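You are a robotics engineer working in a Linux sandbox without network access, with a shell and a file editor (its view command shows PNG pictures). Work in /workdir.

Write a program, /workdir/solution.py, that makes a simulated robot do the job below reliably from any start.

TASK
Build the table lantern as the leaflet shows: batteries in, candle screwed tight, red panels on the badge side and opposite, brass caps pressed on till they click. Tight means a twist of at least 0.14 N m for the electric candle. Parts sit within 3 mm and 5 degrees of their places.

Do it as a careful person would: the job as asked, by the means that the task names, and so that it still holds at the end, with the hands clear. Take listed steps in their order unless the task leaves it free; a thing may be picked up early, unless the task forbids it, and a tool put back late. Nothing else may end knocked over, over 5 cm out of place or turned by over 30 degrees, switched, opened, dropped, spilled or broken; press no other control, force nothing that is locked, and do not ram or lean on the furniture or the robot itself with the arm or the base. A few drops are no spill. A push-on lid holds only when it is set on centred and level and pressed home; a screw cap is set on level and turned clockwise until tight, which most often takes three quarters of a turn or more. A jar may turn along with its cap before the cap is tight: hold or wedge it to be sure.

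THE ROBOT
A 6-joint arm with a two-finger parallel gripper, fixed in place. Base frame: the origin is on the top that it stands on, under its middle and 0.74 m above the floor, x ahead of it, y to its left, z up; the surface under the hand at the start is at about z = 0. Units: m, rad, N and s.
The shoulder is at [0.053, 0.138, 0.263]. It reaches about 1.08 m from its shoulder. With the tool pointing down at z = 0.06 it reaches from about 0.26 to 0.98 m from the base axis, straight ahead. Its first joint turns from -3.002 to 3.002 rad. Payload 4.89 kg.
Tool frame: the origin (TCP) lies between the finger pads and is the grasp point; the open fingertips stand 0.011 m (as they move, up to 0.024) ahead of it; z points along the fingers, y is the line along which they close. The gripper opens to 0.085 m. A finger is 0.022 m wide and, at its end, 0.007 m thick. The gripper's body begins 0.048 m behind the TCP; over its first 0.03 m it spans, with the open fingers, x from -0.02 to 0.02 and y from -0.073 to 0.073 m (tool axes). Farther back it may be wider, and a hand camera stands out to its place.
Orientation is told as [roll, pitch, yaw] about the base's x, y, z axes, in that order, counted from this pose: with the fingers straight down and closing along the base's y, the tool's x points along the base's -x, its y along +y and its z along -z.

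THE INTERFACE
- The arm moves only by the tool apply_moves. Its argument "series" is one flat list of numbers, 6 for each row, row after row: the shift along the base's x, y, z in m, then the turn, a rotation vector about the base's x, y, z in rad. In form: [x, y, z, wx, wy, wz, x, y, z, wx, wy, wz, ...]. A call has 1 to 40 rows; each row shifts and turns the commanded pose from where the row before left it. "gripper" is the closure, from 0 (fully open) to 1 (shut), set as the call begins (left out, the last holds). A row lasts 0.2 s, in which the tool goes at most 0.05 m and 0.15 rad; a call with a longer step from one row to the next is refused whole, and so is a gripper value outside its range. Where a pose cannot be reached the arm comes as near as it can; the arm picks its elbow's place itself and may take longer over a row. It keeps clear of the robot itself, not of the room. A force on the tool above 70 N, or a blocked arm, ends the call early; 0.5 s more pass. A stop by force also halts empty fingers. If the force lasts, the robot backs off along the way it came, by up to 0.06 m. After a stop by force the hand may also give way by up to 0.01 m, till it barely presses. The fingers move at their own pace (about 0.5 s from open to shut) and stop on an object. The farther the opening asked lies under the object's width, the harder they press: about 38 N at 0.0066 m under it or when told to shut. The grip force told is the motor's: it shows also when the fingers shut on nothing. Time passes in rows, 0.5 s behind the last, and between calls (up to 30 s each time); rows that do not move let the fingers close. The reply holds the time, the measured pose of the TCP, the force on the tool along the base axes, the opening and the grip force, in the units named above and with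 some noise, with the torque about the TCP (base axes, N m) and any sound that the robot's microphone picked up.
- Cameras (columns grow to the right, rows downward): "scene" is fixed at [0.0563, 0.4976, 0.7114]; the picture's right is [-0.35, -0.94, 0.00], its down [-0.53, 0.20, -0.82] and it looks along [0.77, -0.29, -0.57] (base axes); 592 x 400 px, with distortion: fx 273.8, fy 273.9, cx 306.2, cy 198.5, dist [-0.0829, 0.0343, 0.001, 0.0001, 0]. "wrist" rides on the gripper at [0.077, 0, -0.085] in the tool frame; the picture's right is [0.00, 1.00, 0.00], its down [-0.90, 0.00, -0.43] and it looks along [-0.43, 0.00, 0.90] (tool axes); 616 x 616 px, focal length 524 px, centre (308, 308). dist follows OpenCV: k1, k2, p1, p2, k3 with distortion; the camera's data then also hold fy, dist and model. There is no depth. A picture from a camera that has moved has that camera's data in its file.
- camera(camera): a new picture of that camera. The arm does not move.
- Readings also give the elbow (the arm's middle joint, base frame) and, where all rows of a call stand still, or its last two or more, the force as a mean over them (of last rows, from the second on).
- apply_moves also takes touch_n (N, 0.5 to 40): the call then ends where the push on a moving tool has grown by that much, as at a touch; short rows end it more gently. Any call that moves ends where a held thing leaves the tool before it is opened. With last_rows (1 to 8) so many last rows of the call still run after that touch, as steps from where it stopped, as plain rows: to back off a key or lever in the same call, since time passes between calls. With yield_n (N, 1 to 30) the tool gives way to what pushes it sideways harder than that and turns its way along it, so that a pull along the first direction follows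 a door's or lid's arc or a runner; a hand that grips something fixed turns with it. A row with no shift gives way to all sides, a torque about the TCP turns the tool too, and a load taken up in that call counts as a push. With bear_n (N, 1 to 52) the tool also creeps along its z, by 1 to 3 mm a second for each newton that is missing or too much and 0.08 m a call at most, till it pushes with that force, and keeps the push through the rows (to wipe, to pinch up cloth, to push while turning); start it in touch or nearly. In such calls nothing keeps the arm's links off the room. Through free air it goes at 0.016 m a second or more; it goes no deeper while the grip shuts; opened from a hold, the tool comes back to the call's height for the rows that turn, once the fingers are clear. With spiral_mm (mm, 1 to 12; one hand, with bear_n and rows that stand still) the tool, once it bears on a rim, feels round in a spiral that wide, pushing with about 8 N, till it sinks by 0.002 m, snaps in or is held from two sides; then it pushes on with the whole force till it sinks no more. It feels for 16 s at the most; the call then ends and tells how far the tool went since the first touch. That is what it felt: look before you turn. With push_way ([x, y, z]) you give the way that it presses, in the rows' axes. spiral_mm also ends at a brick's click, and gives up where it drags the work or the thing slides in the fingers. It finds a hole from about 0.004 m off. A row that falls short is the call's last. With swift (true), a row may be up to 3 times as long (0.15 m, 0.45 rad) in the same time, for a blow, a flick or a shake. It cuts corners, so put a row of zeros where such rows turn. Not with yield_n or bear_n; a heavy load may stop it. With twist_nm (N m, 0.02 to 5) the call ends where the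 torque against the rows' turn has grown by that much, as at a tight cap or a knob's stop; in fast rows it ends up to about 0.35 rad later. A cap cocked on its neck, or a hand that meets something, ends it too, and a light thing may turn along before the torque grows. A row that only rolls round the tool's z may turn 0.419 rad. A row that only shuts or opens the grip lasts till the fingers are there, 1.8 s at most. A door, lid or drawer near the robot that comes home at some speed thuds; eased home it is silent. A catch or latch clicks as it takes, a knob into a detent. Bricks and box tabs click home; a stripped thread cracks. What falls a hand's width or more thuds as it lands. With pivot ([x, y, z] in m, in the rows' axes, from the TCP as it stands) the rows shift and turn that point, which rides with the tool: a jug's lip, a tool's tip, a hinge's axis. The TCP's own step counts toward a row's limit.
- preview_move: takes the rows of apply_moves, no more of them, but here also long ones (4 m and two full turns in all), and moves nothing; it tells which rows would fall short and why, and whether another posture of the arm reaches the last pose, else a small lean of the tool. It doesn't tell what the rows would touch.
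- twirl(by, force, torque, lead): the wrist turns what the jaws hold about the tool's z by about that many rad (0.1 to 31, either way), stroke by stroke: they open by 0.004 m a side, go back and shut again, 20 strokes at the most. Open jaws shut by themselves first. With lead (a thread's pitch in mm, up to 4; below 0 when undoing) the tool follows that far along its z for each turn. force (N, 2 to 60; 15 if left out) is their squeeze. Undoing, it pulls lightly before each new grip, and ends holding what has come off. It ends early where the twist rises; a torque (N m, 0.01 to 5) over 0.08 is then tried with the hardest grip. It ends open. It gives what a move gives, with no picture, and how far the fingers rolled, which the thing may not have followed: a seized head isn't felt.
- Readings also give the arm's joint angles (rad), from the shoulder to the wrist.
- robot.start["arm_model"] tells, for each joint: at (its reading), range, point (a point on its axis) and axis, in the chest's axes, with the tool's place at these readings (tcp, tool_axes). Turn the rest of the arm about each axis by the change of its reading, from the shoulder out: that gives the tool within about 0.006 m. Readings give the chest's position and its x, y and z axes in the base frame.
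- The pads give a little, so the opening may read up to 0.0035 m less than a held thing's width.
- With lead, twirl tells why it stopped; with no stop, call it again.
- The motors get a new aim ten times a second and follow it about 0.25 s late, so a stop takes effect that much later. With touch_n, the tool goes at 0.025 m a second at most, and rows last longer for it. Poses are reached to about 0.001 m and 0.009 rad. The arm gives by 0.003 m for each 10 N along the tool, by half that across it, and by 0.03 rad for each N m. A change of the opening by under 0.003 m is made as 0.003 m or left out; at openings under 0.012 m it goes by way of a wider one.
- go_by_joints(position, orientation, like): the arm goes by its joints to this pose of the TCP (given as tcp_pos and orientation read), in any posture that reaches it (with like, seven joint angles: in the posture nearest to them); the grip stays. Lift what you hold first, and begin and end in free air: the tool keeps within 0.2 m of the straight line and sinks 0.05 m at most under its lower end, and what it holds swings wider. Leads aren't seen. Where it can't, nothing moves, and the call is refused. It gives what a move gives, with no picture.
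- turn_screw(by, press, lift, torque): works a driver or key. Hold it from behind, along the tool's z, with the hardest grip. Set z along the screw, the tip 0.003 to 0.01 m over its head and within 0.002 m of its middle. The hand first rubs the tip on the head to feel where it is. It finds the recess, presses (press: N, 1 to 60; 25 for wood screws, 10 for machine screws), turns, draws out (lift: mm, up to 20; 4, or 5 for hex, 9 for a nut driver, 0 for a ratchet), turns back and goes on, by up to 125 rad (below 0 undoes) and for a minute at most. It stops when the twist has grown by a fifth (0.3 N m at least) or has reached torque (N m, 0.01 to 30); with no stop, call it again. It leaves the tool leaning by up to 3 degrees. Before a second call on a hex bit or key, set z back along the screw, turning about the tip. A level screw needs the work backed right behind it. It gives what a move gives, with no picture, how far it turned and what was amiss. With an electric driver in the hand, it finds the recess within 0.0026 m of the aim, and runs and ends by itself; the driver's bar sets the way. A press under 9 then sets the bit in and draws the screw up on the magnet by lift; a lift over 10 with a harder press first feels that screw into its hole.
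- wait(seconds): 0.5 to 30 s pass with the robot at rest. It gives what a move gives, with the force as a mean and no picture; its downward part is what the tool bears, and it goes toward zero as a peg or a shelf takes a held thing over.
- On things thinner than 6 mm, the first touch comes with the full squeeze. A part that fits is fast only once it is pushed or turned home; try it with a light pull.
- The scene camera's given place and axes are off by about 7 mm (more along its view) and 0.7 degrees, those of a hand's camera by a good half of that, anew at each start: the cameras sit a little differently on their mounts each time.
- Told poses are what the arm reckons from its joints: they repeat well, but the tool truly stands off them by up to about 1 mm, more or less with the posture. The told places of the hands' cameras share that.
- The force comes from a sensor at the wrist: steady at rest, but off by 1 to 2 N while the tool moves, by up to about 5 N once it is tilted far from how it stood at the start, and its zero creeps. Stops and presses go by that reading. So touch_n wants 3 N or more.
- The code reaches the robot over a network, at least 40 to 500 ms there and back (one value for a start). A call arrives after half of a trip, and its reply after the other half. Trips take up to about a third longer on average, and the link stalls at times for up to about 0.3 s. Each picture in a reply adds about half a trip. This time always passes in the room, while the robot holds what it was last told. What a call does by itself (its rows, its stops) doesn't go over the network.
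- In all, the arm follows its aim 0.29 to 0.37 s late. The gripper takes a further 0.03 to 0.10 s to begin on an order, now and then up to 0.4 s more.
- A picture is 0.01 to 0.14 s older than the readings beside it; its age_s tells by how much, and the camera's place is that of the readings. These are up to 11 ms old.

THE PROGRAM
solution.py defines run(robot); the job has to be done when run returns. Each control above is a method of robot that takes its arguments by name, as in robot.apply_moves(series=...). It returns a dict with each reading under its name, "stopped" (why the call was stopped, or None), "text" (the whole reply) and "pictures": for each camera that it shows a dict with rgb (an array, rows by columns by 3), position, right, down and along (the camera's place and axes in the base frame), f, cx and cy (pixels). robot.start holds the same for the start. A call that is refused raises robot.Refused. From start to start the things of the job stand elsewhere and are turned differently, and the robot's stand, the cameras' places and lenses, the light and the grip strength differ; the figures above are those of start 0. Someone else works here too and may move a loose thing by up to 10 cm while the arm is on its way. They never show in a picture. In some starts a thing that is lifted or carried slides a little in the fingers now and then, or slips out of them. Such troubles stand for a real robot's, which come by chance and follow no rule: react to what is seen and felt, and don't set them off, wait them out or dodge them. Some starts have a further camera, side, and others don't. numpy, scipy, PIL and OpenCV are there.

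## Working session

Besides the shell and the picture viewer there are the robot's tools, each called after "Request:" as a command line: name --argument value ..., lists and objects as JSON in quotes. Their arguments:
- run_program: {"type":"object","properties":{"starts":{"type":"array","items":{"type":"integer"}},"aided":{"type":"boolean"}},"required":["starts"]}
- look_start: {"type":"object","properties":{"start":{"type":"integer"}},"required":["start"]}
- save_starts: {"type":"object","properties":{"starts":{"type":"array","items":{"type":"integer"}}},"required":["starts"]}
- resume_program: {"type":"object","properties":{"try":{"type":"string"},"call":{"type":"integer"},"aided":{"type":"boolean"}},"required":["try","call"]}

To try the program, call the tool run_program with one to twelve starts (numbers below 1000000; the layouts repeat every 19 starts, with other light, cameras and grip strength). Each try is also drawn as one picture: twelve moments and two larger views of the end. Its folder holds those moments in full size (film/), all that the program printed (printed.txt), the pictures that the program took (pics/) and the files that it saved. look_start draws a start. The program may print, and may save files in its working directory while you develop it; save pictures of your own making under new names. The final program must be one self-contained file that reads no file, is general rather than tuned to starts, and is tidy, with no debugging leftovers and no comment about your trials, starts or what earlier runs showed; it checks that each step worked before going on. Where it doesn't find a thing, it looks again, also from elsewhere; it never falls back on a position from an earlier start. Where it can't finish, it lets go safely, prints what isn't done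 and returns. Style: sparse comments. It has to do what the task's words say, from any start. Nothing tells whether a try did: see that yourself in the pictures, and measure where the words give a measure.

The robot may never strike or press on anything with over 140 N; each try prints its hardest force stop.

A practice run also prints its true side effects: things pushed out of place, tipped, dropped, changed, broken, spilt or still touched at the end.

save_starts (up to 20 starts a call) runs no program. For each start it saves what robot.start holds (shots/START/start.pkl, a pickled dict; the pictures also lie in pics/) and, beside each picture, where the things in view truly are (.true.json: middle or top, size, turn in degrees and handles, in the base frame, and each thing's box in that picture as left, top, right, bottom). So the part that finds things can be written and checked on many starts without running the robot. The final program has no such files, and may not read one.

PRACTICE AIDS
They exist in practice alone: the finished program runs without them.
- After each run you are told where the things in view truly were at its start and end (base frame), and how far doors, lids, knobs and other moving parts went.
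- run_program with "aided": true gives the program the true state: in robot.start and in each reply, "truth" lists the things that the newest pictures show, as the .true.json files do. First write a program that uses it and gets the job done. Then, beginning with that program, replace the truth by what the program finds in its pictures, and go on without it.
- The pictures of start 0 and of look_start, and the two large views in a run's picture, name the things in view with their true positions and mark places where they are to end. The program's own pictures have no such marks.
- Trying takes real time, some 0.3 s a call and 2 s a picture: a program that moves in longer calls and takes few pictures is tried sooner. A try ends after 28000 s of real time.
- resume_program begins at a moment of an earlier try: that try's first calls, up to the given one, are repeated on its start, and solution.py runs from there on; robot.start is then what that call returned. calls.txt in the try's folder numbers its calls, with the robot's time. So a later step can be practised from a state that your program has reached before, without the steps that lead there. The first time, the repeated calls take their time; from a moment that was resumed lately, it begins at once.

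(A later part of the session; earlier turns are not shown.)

```bash
cd /workdir && cat src/d_scene.py
```

```text
# ---------------------------------------------------------------- finding things

WORK_AREA = ((0.05, -0.85), (1.05, 0.75))
# kind of rack: what it holds and how high that stands off the table
RACKS = {"post rack": ("post", 0.005), "panel rack": ("panel", 0.004), "strip rack": ("strip", 0.004)}
RACK_SLOTS = (np.arange(4) - 1.5) * 0.055
RACK_LEAN = {"panel": 0.14, "strip": 0.24}


def bare(t):
    return (np.ptp(t, axis=-1) < 0.17) & (np.abs(t[..., 1]) < 0.6)


def brassy(t):
    return t[..., 1] - t[..., 2] > 0.75


def green(t):
    return (t[..., 1] - t[..., 0] > 0.16) & (t[..., 1] - t[..., 2] > 0.03)


def creamy(t):
    return (t[..., 1] > 0.35) & (t[..., 0] - t[..., 2] > 0.08) & (t[..., 0] - t[..., 2] < 0.6)


def reddish(t):
    return t[..., 0] - t[..., 1] > 0.85


def bluish(t):
    return t[..., 2] - t[..., 0] > 0.2


def walnut(t):
    return (t[..., 0] - t[..., 1] > np.maximum(t[..., 1] - t[..., 2] + 0.04, 0.24)) & (t[..., 1] < 0.1) & ~reddish(t)


def tipped(quarters, height):
    return pose((0, 0, height * MM), rot(EY * quarters * PI / 2))


# the ways in which a part can rest on the table and be gripped there, the upright one first
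RESTS = {
    "battery": [pose(), tipped(1, 7.1)],
    "candle": [pose(), tipped(1, 24)],
    "cap": [pose(), tipped(1, 9)],
    "post": [pose()] + [tipped(1, 9) @ turned(EZ, k * PI / 2) for k in range(4)],
    "strip": [pose(), tipped(1, 53.5), tipped(2, 37)],
    "panel": [pose(), tipped(1, 53.5), tipped(2, 112)],
    "frame": [pose(), tipped(1, 73), tipped(1, 73) @ turned(EZ, PI / 2)],
}
# the colour that gives a round thing away, and how far up its axis it lies
CUES = {"battery": [(green, 0.017)], "cap": [(brassy, 0.009)], "candle": [(brassy, 0.08), (creamy, 0.035)]}

GLYPH = (".#..........", ".##########.", ".....####...", "....#######.", ".##########.", "..#.#######.",
         "..####..###.", "..#########.", ".##########.", ".#..#######.", ".#..#######.")


def marking(cue, xs, ys, zs, shows):
    """A colour, a grid of a part's points given in mm, and weights that count for or against the colour there."""
    points = np.array(list(itertools.product(xs, ys, zs)), float)
    coloured = np.array([shows(*point) for point in points])
    return cue, points * MM, np.where(coloured, 1 / coloured.sum(), -1 / np.sum(~coloured))


def in_disc(x, _, z):
    row, column = int((76 - z) // 4), int((x + 24) // 4)
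    return np.hypot(x, z - 56) < 35 and not (0 <= row < 11 and 0 <= column < 12 and GLYPH[row][column] == "#")


def in_lattice(x, _, z):
    return abs(x) < 44 and 7.5 < z < 26 and abs(z - 26 + 18.5 * abs(x % 22 - 11) / 11) > 3


# for each kind, the markings of each of its sorts; a search starts from the first marking
MARKINGS = {
    "panel": [[marking(reddish, range(-38, 39, 4), [-1], range(18, 95, 4), in_disc)],
              [marking(bluish, range(-48, 49, 8), [-1], range(4, 90, 8), lambda x, _, z: abs(x) < 44 and 9 < z < 66)]],
    "strip": [[marking(reddish, np.arange(-18, 19) * 2.75, [-1.5], (3, 10, 14.5, 19, 23.5, 31), in_lattice)]],
    "post": [[marking(brassy, (-7, 0, 7), (-7, 0, 7), range(163, 204, 5), lambda x, y, z: x == y == 0 and 171 < z < 194),
              marking(walnut, (-16, -5, 5, 16), (-16, -5, 5, 16), range(11, 170, 22), lambda x, y, _: np.hypot(x, y) < 9)]],
    "frame": [[marking(walnut, range(-80, 81, 20), range(-80, 81, 20), [6],
                       lambda x, y, _: max(abs(x), abs(y)) == 60 or (y == 0 and abs(x) < 60))]],
}


def breed_poses(shape, markings, views, masks, table):
    """Poses of any attitude that suit a part's colours and edges, bred from random ones. The best come first."""
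    chance, seeds = np.random.default_rng(len(views)), []
    maps = [[np.float32(cue(view.tints) & mask) for cue, _, _ in markings] for view, mask in zip(views, masks)]
    for view, (first, *_) in zip(views, maps):
        _, labels, stats, _ = cv2.connectedComponentsWithStats(np.uint8(first))
        pixels = np.argwhere(first * stats[labels, cv2.CC_STAT_AREA] > 20)
        if len(pixels):
            odds = stats[labels[tuple(pixels.T)], cv2.CC_STAT_AREA] ** -0.7
            seeds += [view.hit(pixel[::-1], table.z + 0.25 * chance.uniform() ** 3)
                      for pixel in chance.choice(pixels, 800, p=odds / odds.sum())]
    seeds = np.repeat([spot for spot in seeds if table.inset(spot) > -0.06], 6, axis=0)
    if not len(seeds):
        return []
    anchors, edges = markings[0][1][markings[0][2] > 0], shape.edges[::len(shape.edges) // 70]

    def merit(axes, origins, blurred):
        total = 0
        for view, images in zip(views, blurred):
            C = view.pose
            A, o = np.float32(C[:3, :3].T @ axes), np.float32((origins - C[:3, 3]) @ C[:3, :3])[..., None]

            def project(points):
                local = (A.reshape(-1, 3) @ np.float32(points.T)).reshape(len(A), 3, -1) + o
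                scale = np.float32(view.focal) / np.maximum(local[:, 2], 0.01)
                return np.dstack([local[:, k] * scale + np.float32(view.middle[k]) for k in (0, 1)])

            colour = sum(sample(image, project(points)) @ weights for image, (_, points, weights) in zip(images, markings))
            at = project(edges[:, 0])
            u, v = np.moveaxis(project(edges[:, 0] + 0.002 * edges[:, 1]) - at, -1, 0)
            a, b = np.moveaxis(sample(view.field, at), -1, 0)
            inside = np.all(np.abs(at - view.middle) < view.size / 2, axis=-1)
            total = total + colour + np.mean(inside * (a * (v * v - u * u) - 2 * b * u * v) / (u * u + v * v + 0.1), axis=1)
        return total

    axes = Rotation.from_quat(chance.normal(size=(len(seeds), 4))).as_matrix()
    origins = seeds - np.einsum("nij,nj->ni", axes, chance.choice(anchors, len(seeds)))
    for count, size in ((400, 1), (200, 0.6), (80, 0.35), (40, 0.2), (20, 0.1)):
        blurred = [[cv2.GaussianBlur(image, (0, 0), 7 * size) * mask for image in row] for row, mask in zip(maps, masks)]
        scores = np.concatenate([merit(axes[k:k + 5000], origins[k:k + 5000], blurred) for k in range(0, len(axes), 5000)])
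        axes, origins, scores = (a[np.argsort(-scores)[:count]] for a in (axes, origins, scores))
        for _ in range(int(2000 / np.sqrt(count))):
            step = size * chance.normal(size=(2, len(axes), 3)) * chance.uniform(size=(2, len(axes), 3))
            new_axes = axes @ Rotation.from_rotvec(0.4 * step[0]).as_matrix()
            new_origins = origins + 0.015 * step[1] + np.einsum("nij,nj->ni", axes - new_axes, chance.choice(anchors, len(axes)))
            new_scores = merit(new_axes, new_origins, blurred)
            won = new_scores > scores
            axes[won], origins[won], scores[won] = new_axes[won], new_origins[won], new_scores[won]
    return [pose(origins[k], axes[k]) for k in np.argsort(-scores)]


def lookalikes(kind, T):
    """The poses that are easily taken for this one."""
    if kind == "post":
        return [T @ turned(EZ, k * PI / 6) for k in range(12)]
    if kind == "frame":
        middle, turns = pose(0.006 * EZ), [turned(EX, a) @ turned(EZ, b) for a in (0, PI) for b in (0, PI / 2)]
    else:
        middle = pose(np.mean(SHAPES[kind].bounds, axis=0))
        turns = [turned(EY, a) for a in np.arange(0, 6, PI / 2 if kind == "panel" else PI)]
    return [T @ middle @ turn @ inverse(middle) for turn in turns]


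def colour_match(markings, T, views, things):
    """Near 1 where the part's colours show just where they should."""
    def share(cue, points):
        found = cue(tint_at(carry(T, points), views, things))
        return found.sum() / (len(found) + 1)
    return np.mean([share(cue, points[weights > 0]) - share(cue, points[weights < 0]) for cue, points, weights in markings])


class Table:
    def __init__(self):
        self.z, self.outline = 0.0, None

    def grid(self, step):
        x, y = np.meshgrid(*(np.arange(low, high, step) for low, high in zip(*WORK_AREA)))
        return np.dstack([x, y, 0 * x + self.z])

    def find_outline(self, views, things):
        """Takes the table to span the things and the bare patches that border on them."""
        grid, votes = self.grid(0.01), 0
        points = grid.reshape(-1, 3)
        for view in views:
            votes = votes + view.sees(points, things) * np.where(bare(sample(view.tints, view.project(points))), 1, -1)
        clear = cv2.erode((votes > 0).reshape(grid.shape[:2]).astype(np.uint8), None)
        patches = cv2.connectedComponents(clear)[1].ravel()
        taken = np.concatenate([carry(t.pose, t.shape.cloud) for t in things if t.kind != "leaflet"])
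        bordering = patches[(patches > 0) & (cdist(points, taken[::10]).min(1) < 0.05)]
        self.outline = cv2.convexHull(np.r_[taken, points[np.isin(patches, bordering)]][:, :2].astype(np.float32))

    def inset(self, point):
        return cv2.pointPolygonTest(self.outline, (float(point[0]), float(point[1])), True)


class Scene:
    def __init__(self, things, table):
        self.things, self.table = list(things), table

    @property
    def z(self):
        return self.table.z

    def all(self, kind):
        return [t for t in self.things if t.kind == kind]

    def but(self, *left_out):
        return [t for t in self.things if t not in left_out]

    def find_base(self, plan, lens):
        """The base, or None. Its look from several places also gives a first idea of how the camera sits."""
        shape, fits = SHAPES["base"], []
        places = [T for z in np.arange(-0.04, 0.061, 0.02) for T in plan.matches(shape, level(0, 0, z), PI / 2, 2)]
        for T, a in itertools.product(places, (0, PI / 2)):
            lens.error = np.eye(4)
            found = fit(shape, T @ turned(EZ, a), plan.views, (0.01, 0.01, 0.02, 0, 0, 0.1), reach=0.01, lens=lens)
            fits.append((found.score * (found.count > 150), found.pose, lens.error))
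        score, T, lens.error = max(fits, key=lambda f: f[0])
        log('base', desc(T), score, 'next', max(f[0] for f in fits if apart(f[1], T)[0] > 0.08))  # DEV
        return Thing("base", T) if score > 0.7 else None

    def find_rack(self, kind, plan):
        """Adds the rack and the four parts in it."""
        shape, (part, foot) = SHAPES[kind], RACKS[kind]
        pattern = slab(*(shape.bounds[1] - shape.bounds[0]) / MM, 5, False)
        top = (foot + SHAPES[part].bounds[1][2]) / MM
        for x in RACK_SLOTS / MM:
            if part == "post":
                pattern.patch((x, 0, top - 23), 9 * EX, 9 * EY)
            for off in {"post": (), "panel": (-5, 5), "strip": (-2, 2)}[part]:
                pattern.line((x + off, -53, top), (x + off, 53, top), EZ)
        best, choice = 0.0, None
        for T in plan.matches(pattern, level(0, 0, self.z), PI, 6):
            views = showing(plan.views, T[:3, 3], shape.radius)
            found = fit(shape, T, views, ON_TABLE, self.things + rack_load(kind, T), reach=0.008)
            rack, load = Thing(kind, found.pose), rack_load(kind, found.pose)
            fits = [fit_racked(t, views, self.things + [rack] + [o for o in load if o is not t]) for t in load]
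            score = min(found.score, np.mean([f.score for f in fits]))
            if score > best and self.room_for(rack):
                best, choice = score, (rack, load, fits)
        if best > 0.33:
            rack, load, fits = choice
            for thing, found in zip(load, fits):
                thing.pose = found.pose
            self.things += [rack] + load

    def empty_slots(self, kind):
        """Parts of this kind as they would stand in the free slots of their rack."""
        return [part for rack in self.all(kind + " rack") for part in rack_load(rack.kind, rack.pose)
                if all(apart(part.pose, t.pose)[0] > 0.01 for t in self.all(kind))]

    def room_for(self, thing):
        spokes = carry(thing.pose, thing.shape.cloud) - thing.centre
        points = np.concatenate([thing.centre + share * spokes for share in (0, 0.35, 0.7, 1)])
        return all(o.shape.distance(carry(inverse(o.pose), points)).min() + o.shape.berth > -0.004
                   and np.linalg.norm(o.centre - thing.centre) > 0.01 for o in self.but(thing))

    def find_flat(self, kind, plan):
        """Places where the pictures show a flat-sided thing of this kind stand on the table, the best first."""
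        shape, fits = SHAPES[kind], []
        for T in plan.matches(shape, level(0, 0, self.z), PI, 5):
            views = showing(plan.views, T[:3, 3], shape.radius)
            if kind == "frame":
                T = max((T, T @ turned(EZ, PI / 2)), key=lambda P: fit(FRAME_HANDLE, P, views, ON_TABLE).score)
            fits.append(fit(shape, T, views, ON_TABLE, self.things, reach=0.005))
        return sorted((f for f in fits if f.count > 40), key=lambda f: -f.support)

    def find_astray(self, kind, views):
        """Places where the pictures show a fallen flat-sided part, however it lies, the best first."""
        shape, masks, fits = SHAPES[kind], [], []
        for view in views:
            mask = np.pad(np.ones(view.size[::-1] - 2, np.uint8), 1)
            for thing in self.all(kind):
                pixels = view.project(carry(thing.pose, thing.shape.cloud))
                if np.abs(pixels).max() < 5000:
                    cv2.fillConvexPoly(mask, cv2.convexHull(np.int32(pixels)), 0)
            masks.append(mask > 0)
        for markings in MARKINGS[kind]:
            guesses = []
            for T in breed_poses(shape, markings, views, masks, self.table):
                if len(guesses) < 3 and not any(near(T, P, 0.005, 0.1) for P in guesses):
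                    guesses.append(T)
            for T in [P for guess in guesses for P in lookalikes(kind, guess)]:
                found = fit(shape, T, views, ANY_WAY, self.things)
                match = colour_match(markings, found.pose, views, self.things)
                found.match = match  # DEV
                if found.support > 2.5 and match > 0.28:
                    fits.append((found.score + match, found))
        return [found for _, found in sorted(fits, key=lambda pair: -pair[0])]

    def find_leaflet(self, plan):
        """Adds or replaces the leaflet if it shows."""
        shape, others, fits = SHAPES["leaflet"], self.but(*self.all("leaflet")), []
        for T in plan.matches(shape, level(0, 0, self.z), 2 * PI, 16):
            found = fit(shape, T, plan.views, (0.02, 0.02, 0.005, 0, 0, 0.2), others, reach=0.02)
            ahead = found.pose[0, 3] > 0.25
            if ahead and found.count > 120 and found.score > 0.25 and is_paper(found.pose, plan.views):
                fits.append(found)
        log('leaflet', [(desc(f.pose), round(f.score, 2), f.count) for f in sorted(fits, key=lambda f: -f.score)[:3]])  # DEV
        if fits:
            T = max(fits, key=lambda f: f.score ** 2 * f.count).pose
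            self.things = others + [Thing("leaflet", level(*T[:2, 3], self.z, heading(T[:3, 0])))]

    def surfaces(self, view, pixel, height):
        """Where a pixel's ray is at this height over the table, and over any low top that it meets."""
        yield view.hit(pixel, self.z + height)
        for thing in self.things:
            if thing.kind in (*RACKS, "base", "holder"):
                spot = view.hit(pixel, self.z + thing.shape.boxes[0][1][2] + height)
                if thing.shape.distance(carry(inverse(thing.pose), [spot - (height + 0.001) * EZ]))[0] < 0:
                    yield spot

    def colour_spots(self, kind, views):
        """Each patch of a round thing's colour: its place, and a pose of the thing with the patch at the origin."""
        for (cue, along), rest in itertools.product(CUES[kind], RESTS[kind]):
            anchor, spots = carry(rest, along * EZ), []
            least, most = (0.035, 0.075) if cue is creamy else (0.004, 0.03)
            for view in views:
                _, _, stats, middles = cv2.connectedComponentsWithStats(cue(view.tints).astype(np.uint8))
                for area, pixel in zip(stats[1:, cv2.CC_STAT_AREA], middles[1:]):
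                    for spot in self.surfaces(view, pixel, anchor[2]) if area > 12 else ():
                        size = np.sqrt(area) * np.linalg.norm(spot - view.pose[:3, 3]) / view.focal
                        if (least < size < most and spot[0] > 0.1 and np.hypot(*spot[:2]) < 1.1
                                and all(np.linalg.norm(spot - s) > 0.005 for s in spots)
                                and view.sees(spot[None], self.things)[0]):
                            spots.append(spot)
                            yield spot, pose(-anchor) @ rest

    def find_round(self, kind, views):
        """Places where the pictures show a round thing of this kind, the best first."""
        shape, fits = SHAPES[kind], []
        for spot, rest in self.colour_spots(kind, views):
            best = showing(views, spot, 0)[:4]
            yaws = [0] if rest[2, 2] > 0.9 else np.arange(0, 2 * PI, min(PI / 8, 0.012 / shape.radius))
            for T in likeliest(shape, [level(*spot, yaw) @ rest for yaw in yaws], best, self.things, 0.006, 0.0015)[:3]:
                fits.append(fit(shape, T, best, ON_TABLE, self.things, reach=0.1 * shape.radius))
        return sorted((f for f in fits if f.count > 25), key=lambda f: -f.score)

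    def add_found(self, kind, fits, wanted):
        added = []
        for found in fits:
            thing = Thing(kind, found.pose)
            if found.score > 0.5 and len(self.all(kind)) < wanted and self.room_for(thing):
                self.things.append(thing)
                added.append(thing)
        return added


def rack_load(kind, T):
    part, foot = RACKS[kind]
    return [Thing(part, T @ level(x, 0, foot, PI / 2)) for x in RACK_SLOTS]


def fit_racked(thing, views, others):
    """How a part stands in the slot in whose middle it was put."""
    if thing.kind == "post":
        turns, spread = [turned(EZ, k * PI / 2) for k in range(4)], (0.001, 0.001, 0.0005, 0.008, 0.008, 0.02)
    else:
        turns = [turned(EX, a) for a in np.linspace(-1, 1, 25) * RACK_LEAN[thing.kind]]
        spread = (0.002, 0.001, 0.0005, 0.02, 0.002, 0.01)
    T = likeliest(thing.shape, [thing.pose @ turn for turn in turns], views, others, 0.001, 0.001)[0]
    return fit(thing.shape, T, views, spread, others, T, 0.003 if thing.kind == "post" else 0.002)


def showing(views, point, radius):
    """The views that have this ball in their field, the nearest first."""
    def depth(view):
        return np.linalg.norm(point - view.pose[:3, 3])

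    def inside(view):
        if not radius:
            return view.sees(point[None])[0]
        return np.all(np.abs(view.project(point) - view.middle) < view.size / 2 + radius * view.focal / depth(view))
    return sorted(filter(inside, views), key=depth)


def table_colour(views):
    """The middling colour of the cooler parts of the pictures, most of which are table."""
    logs = np.concatenate([view.logs[:view.size[1] // 2:8, ::8].reshape(-1, 3) for view in views])
    warmth = logs[:, 0] - logs[:, 2]
    return np.median(logs[warmth < np.percentile(warmth, 5) + 0.2], axis=0)


def is_paper(T, views):
    across, up = np.meshgrid(np.linspace(-0.2, 0.2, 12), np.linspace(0.03, 0.97, 8))
    t = tint_at(carry(T, np.c_[across.ravel(), 0.149 * up.ravel(), 0.005 + 0.259 * up.ravel()]), views, ())
    return len(t) > 30 and np.mean((t[:, 1] > -0.65) & (np.abs(t[:, 0] - t[:, 2] - 0.47) < 0.28)) > 0.5


def is_red(T, views, things):
    """Whether a panel's print is red rather than blue, or None if too little of it shows."""
    x, z = (grid.ravel() for grid in np.meshgrid(np.linspace(-0.04, 0.04, 9), np.linspace(0.02, 0.095, 9)))
    tints = [np.zeros((0, 3))]
    for view in views:
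        facing = unit(carry(inverse(T), view.pose[:3, 3]))[1]
        if abs(facing) > 0.2:
            tints.append(tint_at(carry(T, np.c_[x, 0 * x + 0.004 * np.sign(facing), z]), [view], things))
    t = np.concatenate(tints)
    share = np.mean(t[:, 0] - t[:, 1] > 0.7) - np.mean(t[:, 0] - t[:, 2] < -0.1) if len(t) > 25 else 0.0
    return bool(share > 0) if abs(share) > 0.08 else None


def facing_badge(T, views, things):
    """The base's pose, turned by quarters so that its red badge lies toward -y, or None if no badge shows."""
    badge = np.c_[np.linspace(-0.012, 0.012, 9), np.full(9, -0.0772), np.full(9, 0.029)]

    def glow(P):
        t = tint_at(carry(P, badge), views, [*things, Thing("base", P)])
        return np.percentile(2 * t[:, 0] - 1.5 * t[:, 1], 75) if len(t) else -np.inf
    best = max((T @ turned(EZ, k * PI / 2) for k in range(4)), key=glow)
    return best if glow(best) > 0.6 else None


def grooved(T, face, views, things):
    """1 where the views show a dark groove along this face of a post, -1 where they show none, else 0."""
    line = np.linspace(0.04, 0.165, 16)[:, None] * EZ + 0.009 * face
    lanes, darkness = [carry(T, line + off * np.cross(EZ, face)) for off in (-0.006, 0, 0.006)], []
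    for view in views:
        seen = view.sees(lanes[0], things) & view.sees(lanes[2], things)
        if seen.sum() > 3 and unit(carry(inverse(T), view.pose[:3, 3]) - 0.12 * EZ) @ face > 0.2:
            left, middle, right = (sample(view.logs, view.project(lane[seen]))[:, 0] for lane in lanes)
            darkness.append(np.median(np.minimum(left, right) - middle))
    return np.sign(max(darkness, default=0.25) - 0.25)


def facing_grooves(T, views, things, both):
    """A post's pose, turned by quarters to suit its grooves, or None if in doubt or if not both show as asked."""
    seen = np.array([grooved(T, face, views, things) for face in (EX, EY, -EX, -EY)])
    turns = [k for k in range(4) if np.all(seen * np.roll((1, 1, -1, -1), k) >= 0)]
    return T @ turned(EZ, turns[0] * PI / 2) if len(turns) == 1 and np.sum(seen > 0) > both else None
```

```bash
cd /workdir && cat src/b_parts.py src/f_worker.py src/h_seats.py
```

```text
CORNERS = ((-1, -1), (1, -1), (1, 1), (-1, 1))


def base_shape():
    s = Shape(3.5).patch((0, 0, 35), 75 * EX, 75 * EY).solid((-75, -75, 0), (75, 75, 35))
    s.solid((-78, -78, 0), (78, 78, 10)).circle((0, 0, 55), 19.65).drum(35, 55, 19.5)
    for a, b in CORNERS:
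        s.patch((58 * a, 58 * b, 35), 6.05 * EX, 6.05 * EY)
    for a in (-1, 1):
        s.patch((8.35 * a, 0, 55), 7.27 * EX, 7.27 * EY)
    return s


def frame_shape():
    s = Shape().solid((-48, -7, 39), (48, 7, 51)).solid((-47, -6, 0), (47, 6, 12))
    s.patch((0, 0, 12), 73 * EX, 73 * EY).patch((0, 0, 0), 73 * EY, 73 * EX)
    for a in (-1, 1):
        s.patch((0, 26.5 * a, 12), 47 * EX, 20.5 * EY).patch((0, 26.5 * a, 0), 20.5 * EY, 47 * EX)
        s.solid((42 * a - 5, -6, 12), (42 * a + 5, 6, 40))
        s.solid((60 * a - 13, -73, 0), (60 * a + 13, 73, 12)).solid((-73, 60 * a - 13, 0), (73, 60 * a + 13, 12))
    for a, b in CORNERS:
        s.circle((58 * a, 58 * b, 12), 4.5)
    return s


def post_shape():
    """The grooves open toward +x and +y."""
    s = Shape(2.5).lathe([(171, 3.9), (191.8, 3.9), (194, 1.9)]).circle((0, 0, 194), 1.9)
    s.drum(171, 191.8, 3.9).drum(171, 194, 1.9).block((-5.8, -5.8, 0), (5.8, 5.8, 21))
    g = 2.75
    section = [(-9, -9), (9, -9), (9, -g), (4, -g), (4, g), (9, g), (9, 9), (g, 9), (g, 4), (-g, 4), (-g, 9), (-9, 9)]
    for k, corner in enumerate(section):
        s.line((*section[k - 1], 171), (*corner, 171), EZ)
    s.spacing = 7
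    for a, b in CORNERS:
        s.line((9 * a, 9 * b, 21), (9 * a, 9 * b, 171), a * EX, b * EY)
    for a in (-g, g):
        s.line((9, a, 21), (9, a, 171), EX).line((a, 9, 21), (a, 9, 171), EY)
    return s.solid((-9, -9, 21), (9, 9, 171))


def candle_shape():
    s = Shape(3).lathe([(0, 24), (68.5, 24)]).lathe([(70, 3), (78, 5.6), (94.5, 0.7)])
    s.circle((0, 0, 0), 24, -1, True).circle((0, 0, 0), 20, -1).circle((0, 0, 70), 23, 1, True)
    return s.drum(0, 68.5, 24).drum(0, 70, 22.5).drum(70, 86, 3).drum(70, 95, 0.6)


def cap_shape():
    dome = [(12.2 + 8.9 * np.sin(a), 8.9 * np.cos(a)) for a in np.linspace(0, 1.55, 12)]
    s = Shape(1.5).lathe([(0, 8.9)] + dome).circle((0, 0, 0), 8.9, -1, True).circle((0, 0, 0), 4, -1)
    return s.circle((0, 0, 12), 8.9, 0, True).drum(0, 13, 8.9).drum(0, 18, 6.5).drum(0, 20.7, 2.5)


def battery_shape():
    s = Shape(1.6).lathe([(0, 6.95), (48.6, 6.85)]).circle((0, 0, 0), 6.9, -1, True).circle((0, 0, 34.8), 6.85, 0, True)
    s.circle((0, 0, 48.9), 6.55, 1, True).circle((0, 0, 50.1), 2.4, 1, True)
    return s.drum(0, 48.9, 6.85).drum(0, 50.3, 2.5)


def leaflet_shape():
    """The sheet leans back from its lower edge on the x axis toward +y."""
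    low, high = np.array([0, 0, 5]), np.array([0, 149, 264])
    s = Shape(8, berth=4).patch((low + high) / 2, 210 * EX, (high - low) / 2)
    s.line(high - 210 * EX, high + 210 * EX, EZ).solid((-209, 0, 0), (209, 175, 4))
    for t in np.arange(1, 11) / 10:
        s.solid((-209, 149 * t + 1, 0), (209, 175 if t < 0.15 else 153, 4 + 259 * t))
    return s


def slab(length, width, height, spacing=4.0, foot=True):
    return Shape(spacing, least=9 if foot else 2).block((-length / 2, -width / 2, 0), (length / 2, width / 2, height), foot)


SHAPES = {
    "base": base_shape(), "frame": frame_shape(), "post": post_shape(), "candle": candle_shape(),
    "cap": cap_shape(), "battery": battery_shape(), "leaflet": leaflet_shape(),
    "panel": slab(107, 5, 112), "strip": slab(107, 5, 37, 3),
    "post rack": slab(210, 40, 26, 5, False), "panel rack": slab(210, 128, 18, 5, False),
    "strip rack": slab(210, 128, 14, 5, False), "holder": slab(80, 32, 16, 4, False),
}
FRAME_HANDLE = Shape(2).block((-47.4, -6.4, 39.6), (47.4, 6.4, 50.4))


class Assembly(Shape):
    """Shapes at their seats, as one."""

    def __init__(self, members):
        super().__init__()
        self.members = [(shape, seat, inverse(seat)) for shape, seat in members]
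        self.bounds = members[0][0].bounds

    def outline(self, eye):
        parts = []
        for shape, seat, back in self.members:
            points, tangents, facing = shape.outline(carry(back, eye))
            parts.append((carry(seat, points), tangents @ seat[:3, :3].T, facing))
        return [np.concatenate(p) for p in zip(*parts)]

    def hides(self, eye, points, grow):
        return np.any([shape.hides(carry(back, eye), carry(back, points), grow) for shape, _, back in self.members], 0)


class Thing:
    def __init__(self, kind, place):
        self.kind, self.shape, self.pose = kind, SHAPES[kind], place
        self.seat = None
        self.red = self.secured = self.astray = False

    @property
    def way_up(self):
        return self.pose[:3, 2] if self.upright else EZ

    @property
    def centre(self):
        return carry(self.pose, np.mean(self.shape.bounds, axis=0))

    @property
    def upright(self):
        return self.pose[2, 2] > 0.9


def fingertip(width):
    """How far the fingertips stand ahead of the TCP at this opening."""
    return np.sqrt(0.057 ** 2 - (width / 2 - 0.0061) ** 2) - 0.0327


@functools.cache
def hand_shape(width):
    """What the fingers hide from the camera at an opening given in mm."""
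    s, tip = Shape(), fingertip(width * MM) / MM
    for side in (-1, 1):
        for x, inner, outer, back, front in ((11, 1, 7, 38, 0), (12, 3, 14, 45, 7), (19, 1, 32, 90, 40)):
            y = sorted((side * (width / 2 + inner), side * (width / 2 + outer)))
            s.solid((-x, y[0], tip - back), (x, y[1], tip - front))
    return s


# ---------------------------------------------------------------- moving and looking

CAMERA, GAZE = np.array([0.077, 0.0, -0.085]), unit(np.array([-0.43, 0.0, 0.9]))
# stages of survey poses: distance from the arm's axis, pitch of the tool, bearings in degrees
SURVEY = (((0.40, 0.44, (17, 50)), (0.60, 0.12, (45, 27, 9))),
          ((0.60, 0.12, (-9, -27)),),
          ((0.60, 0.12, (-45,)), (0.40, 0.44, (-50, -17))))


def bearing(point):
    return heading(point - SHOULDER)


class Worker:
    """The arm with its camera and what is known of the things around it."""

    def __init__(self, robot):
        self.arm, self.lens, self.scene = Arm(robot), Lens(), Scene((), Table())
        self.held, self.hold = None, None

    def space(self, *ignored):
        load = carry(self.hold, self.held.shape.cloud) if self.held else NO_LOAD
        return Space(self.scene.but(self.held, *ignored), self.scene.z, self.arm.width, load)

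    def go(self, T):
        space = self.space()
        route = space.route(self.arm.aim, T) or space.winding_route(self.arm.aim, T)
        if route is None:
            raise Blocked("no free way for the arm")
        legs = [joint_line(a, b) for a, b in zip(route, route[1:])]
        self.arm.fly([P for leg in legs for P in leg + leg[-1:]][:-1])

    def withdraw(self):
        spot = self.arm.aim[:3, 3]
        for T in (self.arm.aim, pose(spot, rot(EZ * bearing(spot)) @ DOWN)):
            if raised(T, 0.42, True) is not None:
                return self.go(tool_at(raised(T, 0.42, True)))
        raise Blocked("no free way up")

    def open_to(self, width):
        """Sets the opening of the empty fingers, first rising clear of anything that they would meet."""
        if Space(self.scene.things, self.scene.z, width).gap(self.arm.aim) < 0.004:
            self.withdraw()
        self.arm.grip(width)

    def snap(self):
        picture = self.arm.robot.camera(camera="wrist")["pictures"]["wrist"]
        if self.held:
            self.held.pose = self.arm.tool @ self.hold
        return View(picture, self.lens, self.arm.tool, self.arm.width, [copy.copy(self.held)] if self.held else [])

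    def look(self, points, distance, earlier=(), ignored=(), slant=0.0):
        """A view of the points from a free place, and from another side than the earlier views."""
        target, space, here = points.mean(0), self.space(), joints_for(self.arm.aim)
        others, options = self.scene.but(self.held, *ignored), []
        for far, lean, yaw in itertools.product((1, 1.3, 1.7), (0, 0.3, 0.6), np.arange(12) * PI / 6):
            axes = rot(EZ * bearing(target)) @ rot(-EY * lean) @ rot(EZ * yaw) @ rot(-EY * slant) @ DOWN
            eye = target - far * distance * axes @ GAZE
            T = pose(eye - axes @ CAMERA, axes)
            q = joints_for(T)
            if q is not None:
                alike = max((unit(target - v.pose[:3, 3]) @ axes @ GAZE for v in earlier), default=0)
                travel = 0 if here is None else np.abs(q - here).max()
                hidden = covered(eye, points, others).mean()
                options.append((far + lean + 0.1 * travel + 4 * hidden + 8 * max(alike - 0.8, 0), T))
        for _, T in sorted(options, key=lambda o: o[0]):
            if space.gap(T) > 0.015 and space.route(self.arm.aim, T):
                self.go(T)
                return self.snap()
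        raise Blocked("no place to look from")

    def survey(self, arcs, offset):
        """Views of the work area from above, from those poses that are free."""
        views = []
        for radius, pitch, bearings in arcs:
            for angle in np.radians(bearings) + offset:
                spot = SHOULDER[:2] + radius * np.array([np.cos(angle), np.sin(angle)])
                T = pose((*spot, 0.42), rot(EZ * angle) @ rot(EY * pitch) @ DOWN)
                if self.space().gap(T) > 0.005 and self.space().route(self.arm.aim, T):
                    self.go(T)
                    views.append(self.snap())
        return views


# ---------------------------------------------------------------- the lantern

class Seat:
    """A part's place in the base's frame."""

    def __init__(self, kind, place, red=False):
        self.kind, self.pose, self.red = kind, place, red


def side(k, z):
    """The middle of a side of the lantern; side 0 has the badge."""
    return turned(EZ, k * PI / 2) @ pose((0, -0.058, z))


# in the leaflet's order
SEATS = ([Seat("battery", pose((0.00835 * a, 0, 0.035))) for a in (-1, 1)]
         + [Seat("candle", pose(0.042 * EZ))]
         + [Seat("post", level(0.058 * a, 0.058 * b, 0.014, k * PI / 2)) for k, (a, b) in enumerate(CORNERS)]
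         + [Seat("panel", side(k, 0.035), red=k % 2 == 0) for k in range(4)]
         + [Seat("strip", side(k, 0.147)) for k in range(4)]
         + [Seat("frame", pose(0.185 * EZ))]
         + [Seat("cap", pose((0.058 * a, 0.058 * b, 0.1975))) for a, b in CORNERS])
NEEDED = collections.Counter(seat.kind for seat in SEATS)
# how far over its seat a part meets the rim, is surely past the rim, and is clear of the lantern
ENTRY = {"battery": 0.020, "candle": 0.013, "post": 0.021, "panel": 0.150, "strip": 0.038, "frame": 0.023, "cap": 0.0105}
INSIDE = {"battery": 0.0175, "candle": 0.009, "post": 0.013, "panel": 0.142, "strip": 0.030, "frame": 0.015, "cap": 0.0065}
CLEAR = {**ENTRY, "candle": 0.044, "panel": 0.173, "strip": 0.061}
HEADROOM = 0.025
THREAD_PITCH, TIGHT = 0.0032, 0.2
PATIENCE = 20


def lantern(T, *kinds):
    return [Thing(seat.kind, T @ seat.pose) for seat in SEATS if seat.kind in kinds]


def roomy_place(base, others, table):
    """The nearest pose of the base at which the arm reaches all round the lantern and no part is shut in."""
    def suits(T):
        for part in others:
            if part.kind in ("battery", "candle", "panel", "strip") and np.linalg.norm(part.centre - T[:3, 3]) < 0.25:
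                walls = [Thing("base", T)] if part.kind in ROUND else lantern(T, "post", "panel")
                if not Planner(part, walls, table).can_take():
                    return False
        for panel in lantern(T, "panel"):
            planner = Planner(panel, [], table)
            if all(planner.putting([panel.pose], 0.2, grip.tool, grip.width)[0] == np.inf for grip in planner.grips[:10]):
                return False
        return True

    marks = np.arange(-5, 6) * 0.015
    return next(slides(base, itertools.product(marks, marks, np.arange(-2, 3) * 0.2), others, table, suits), base.pose)
```

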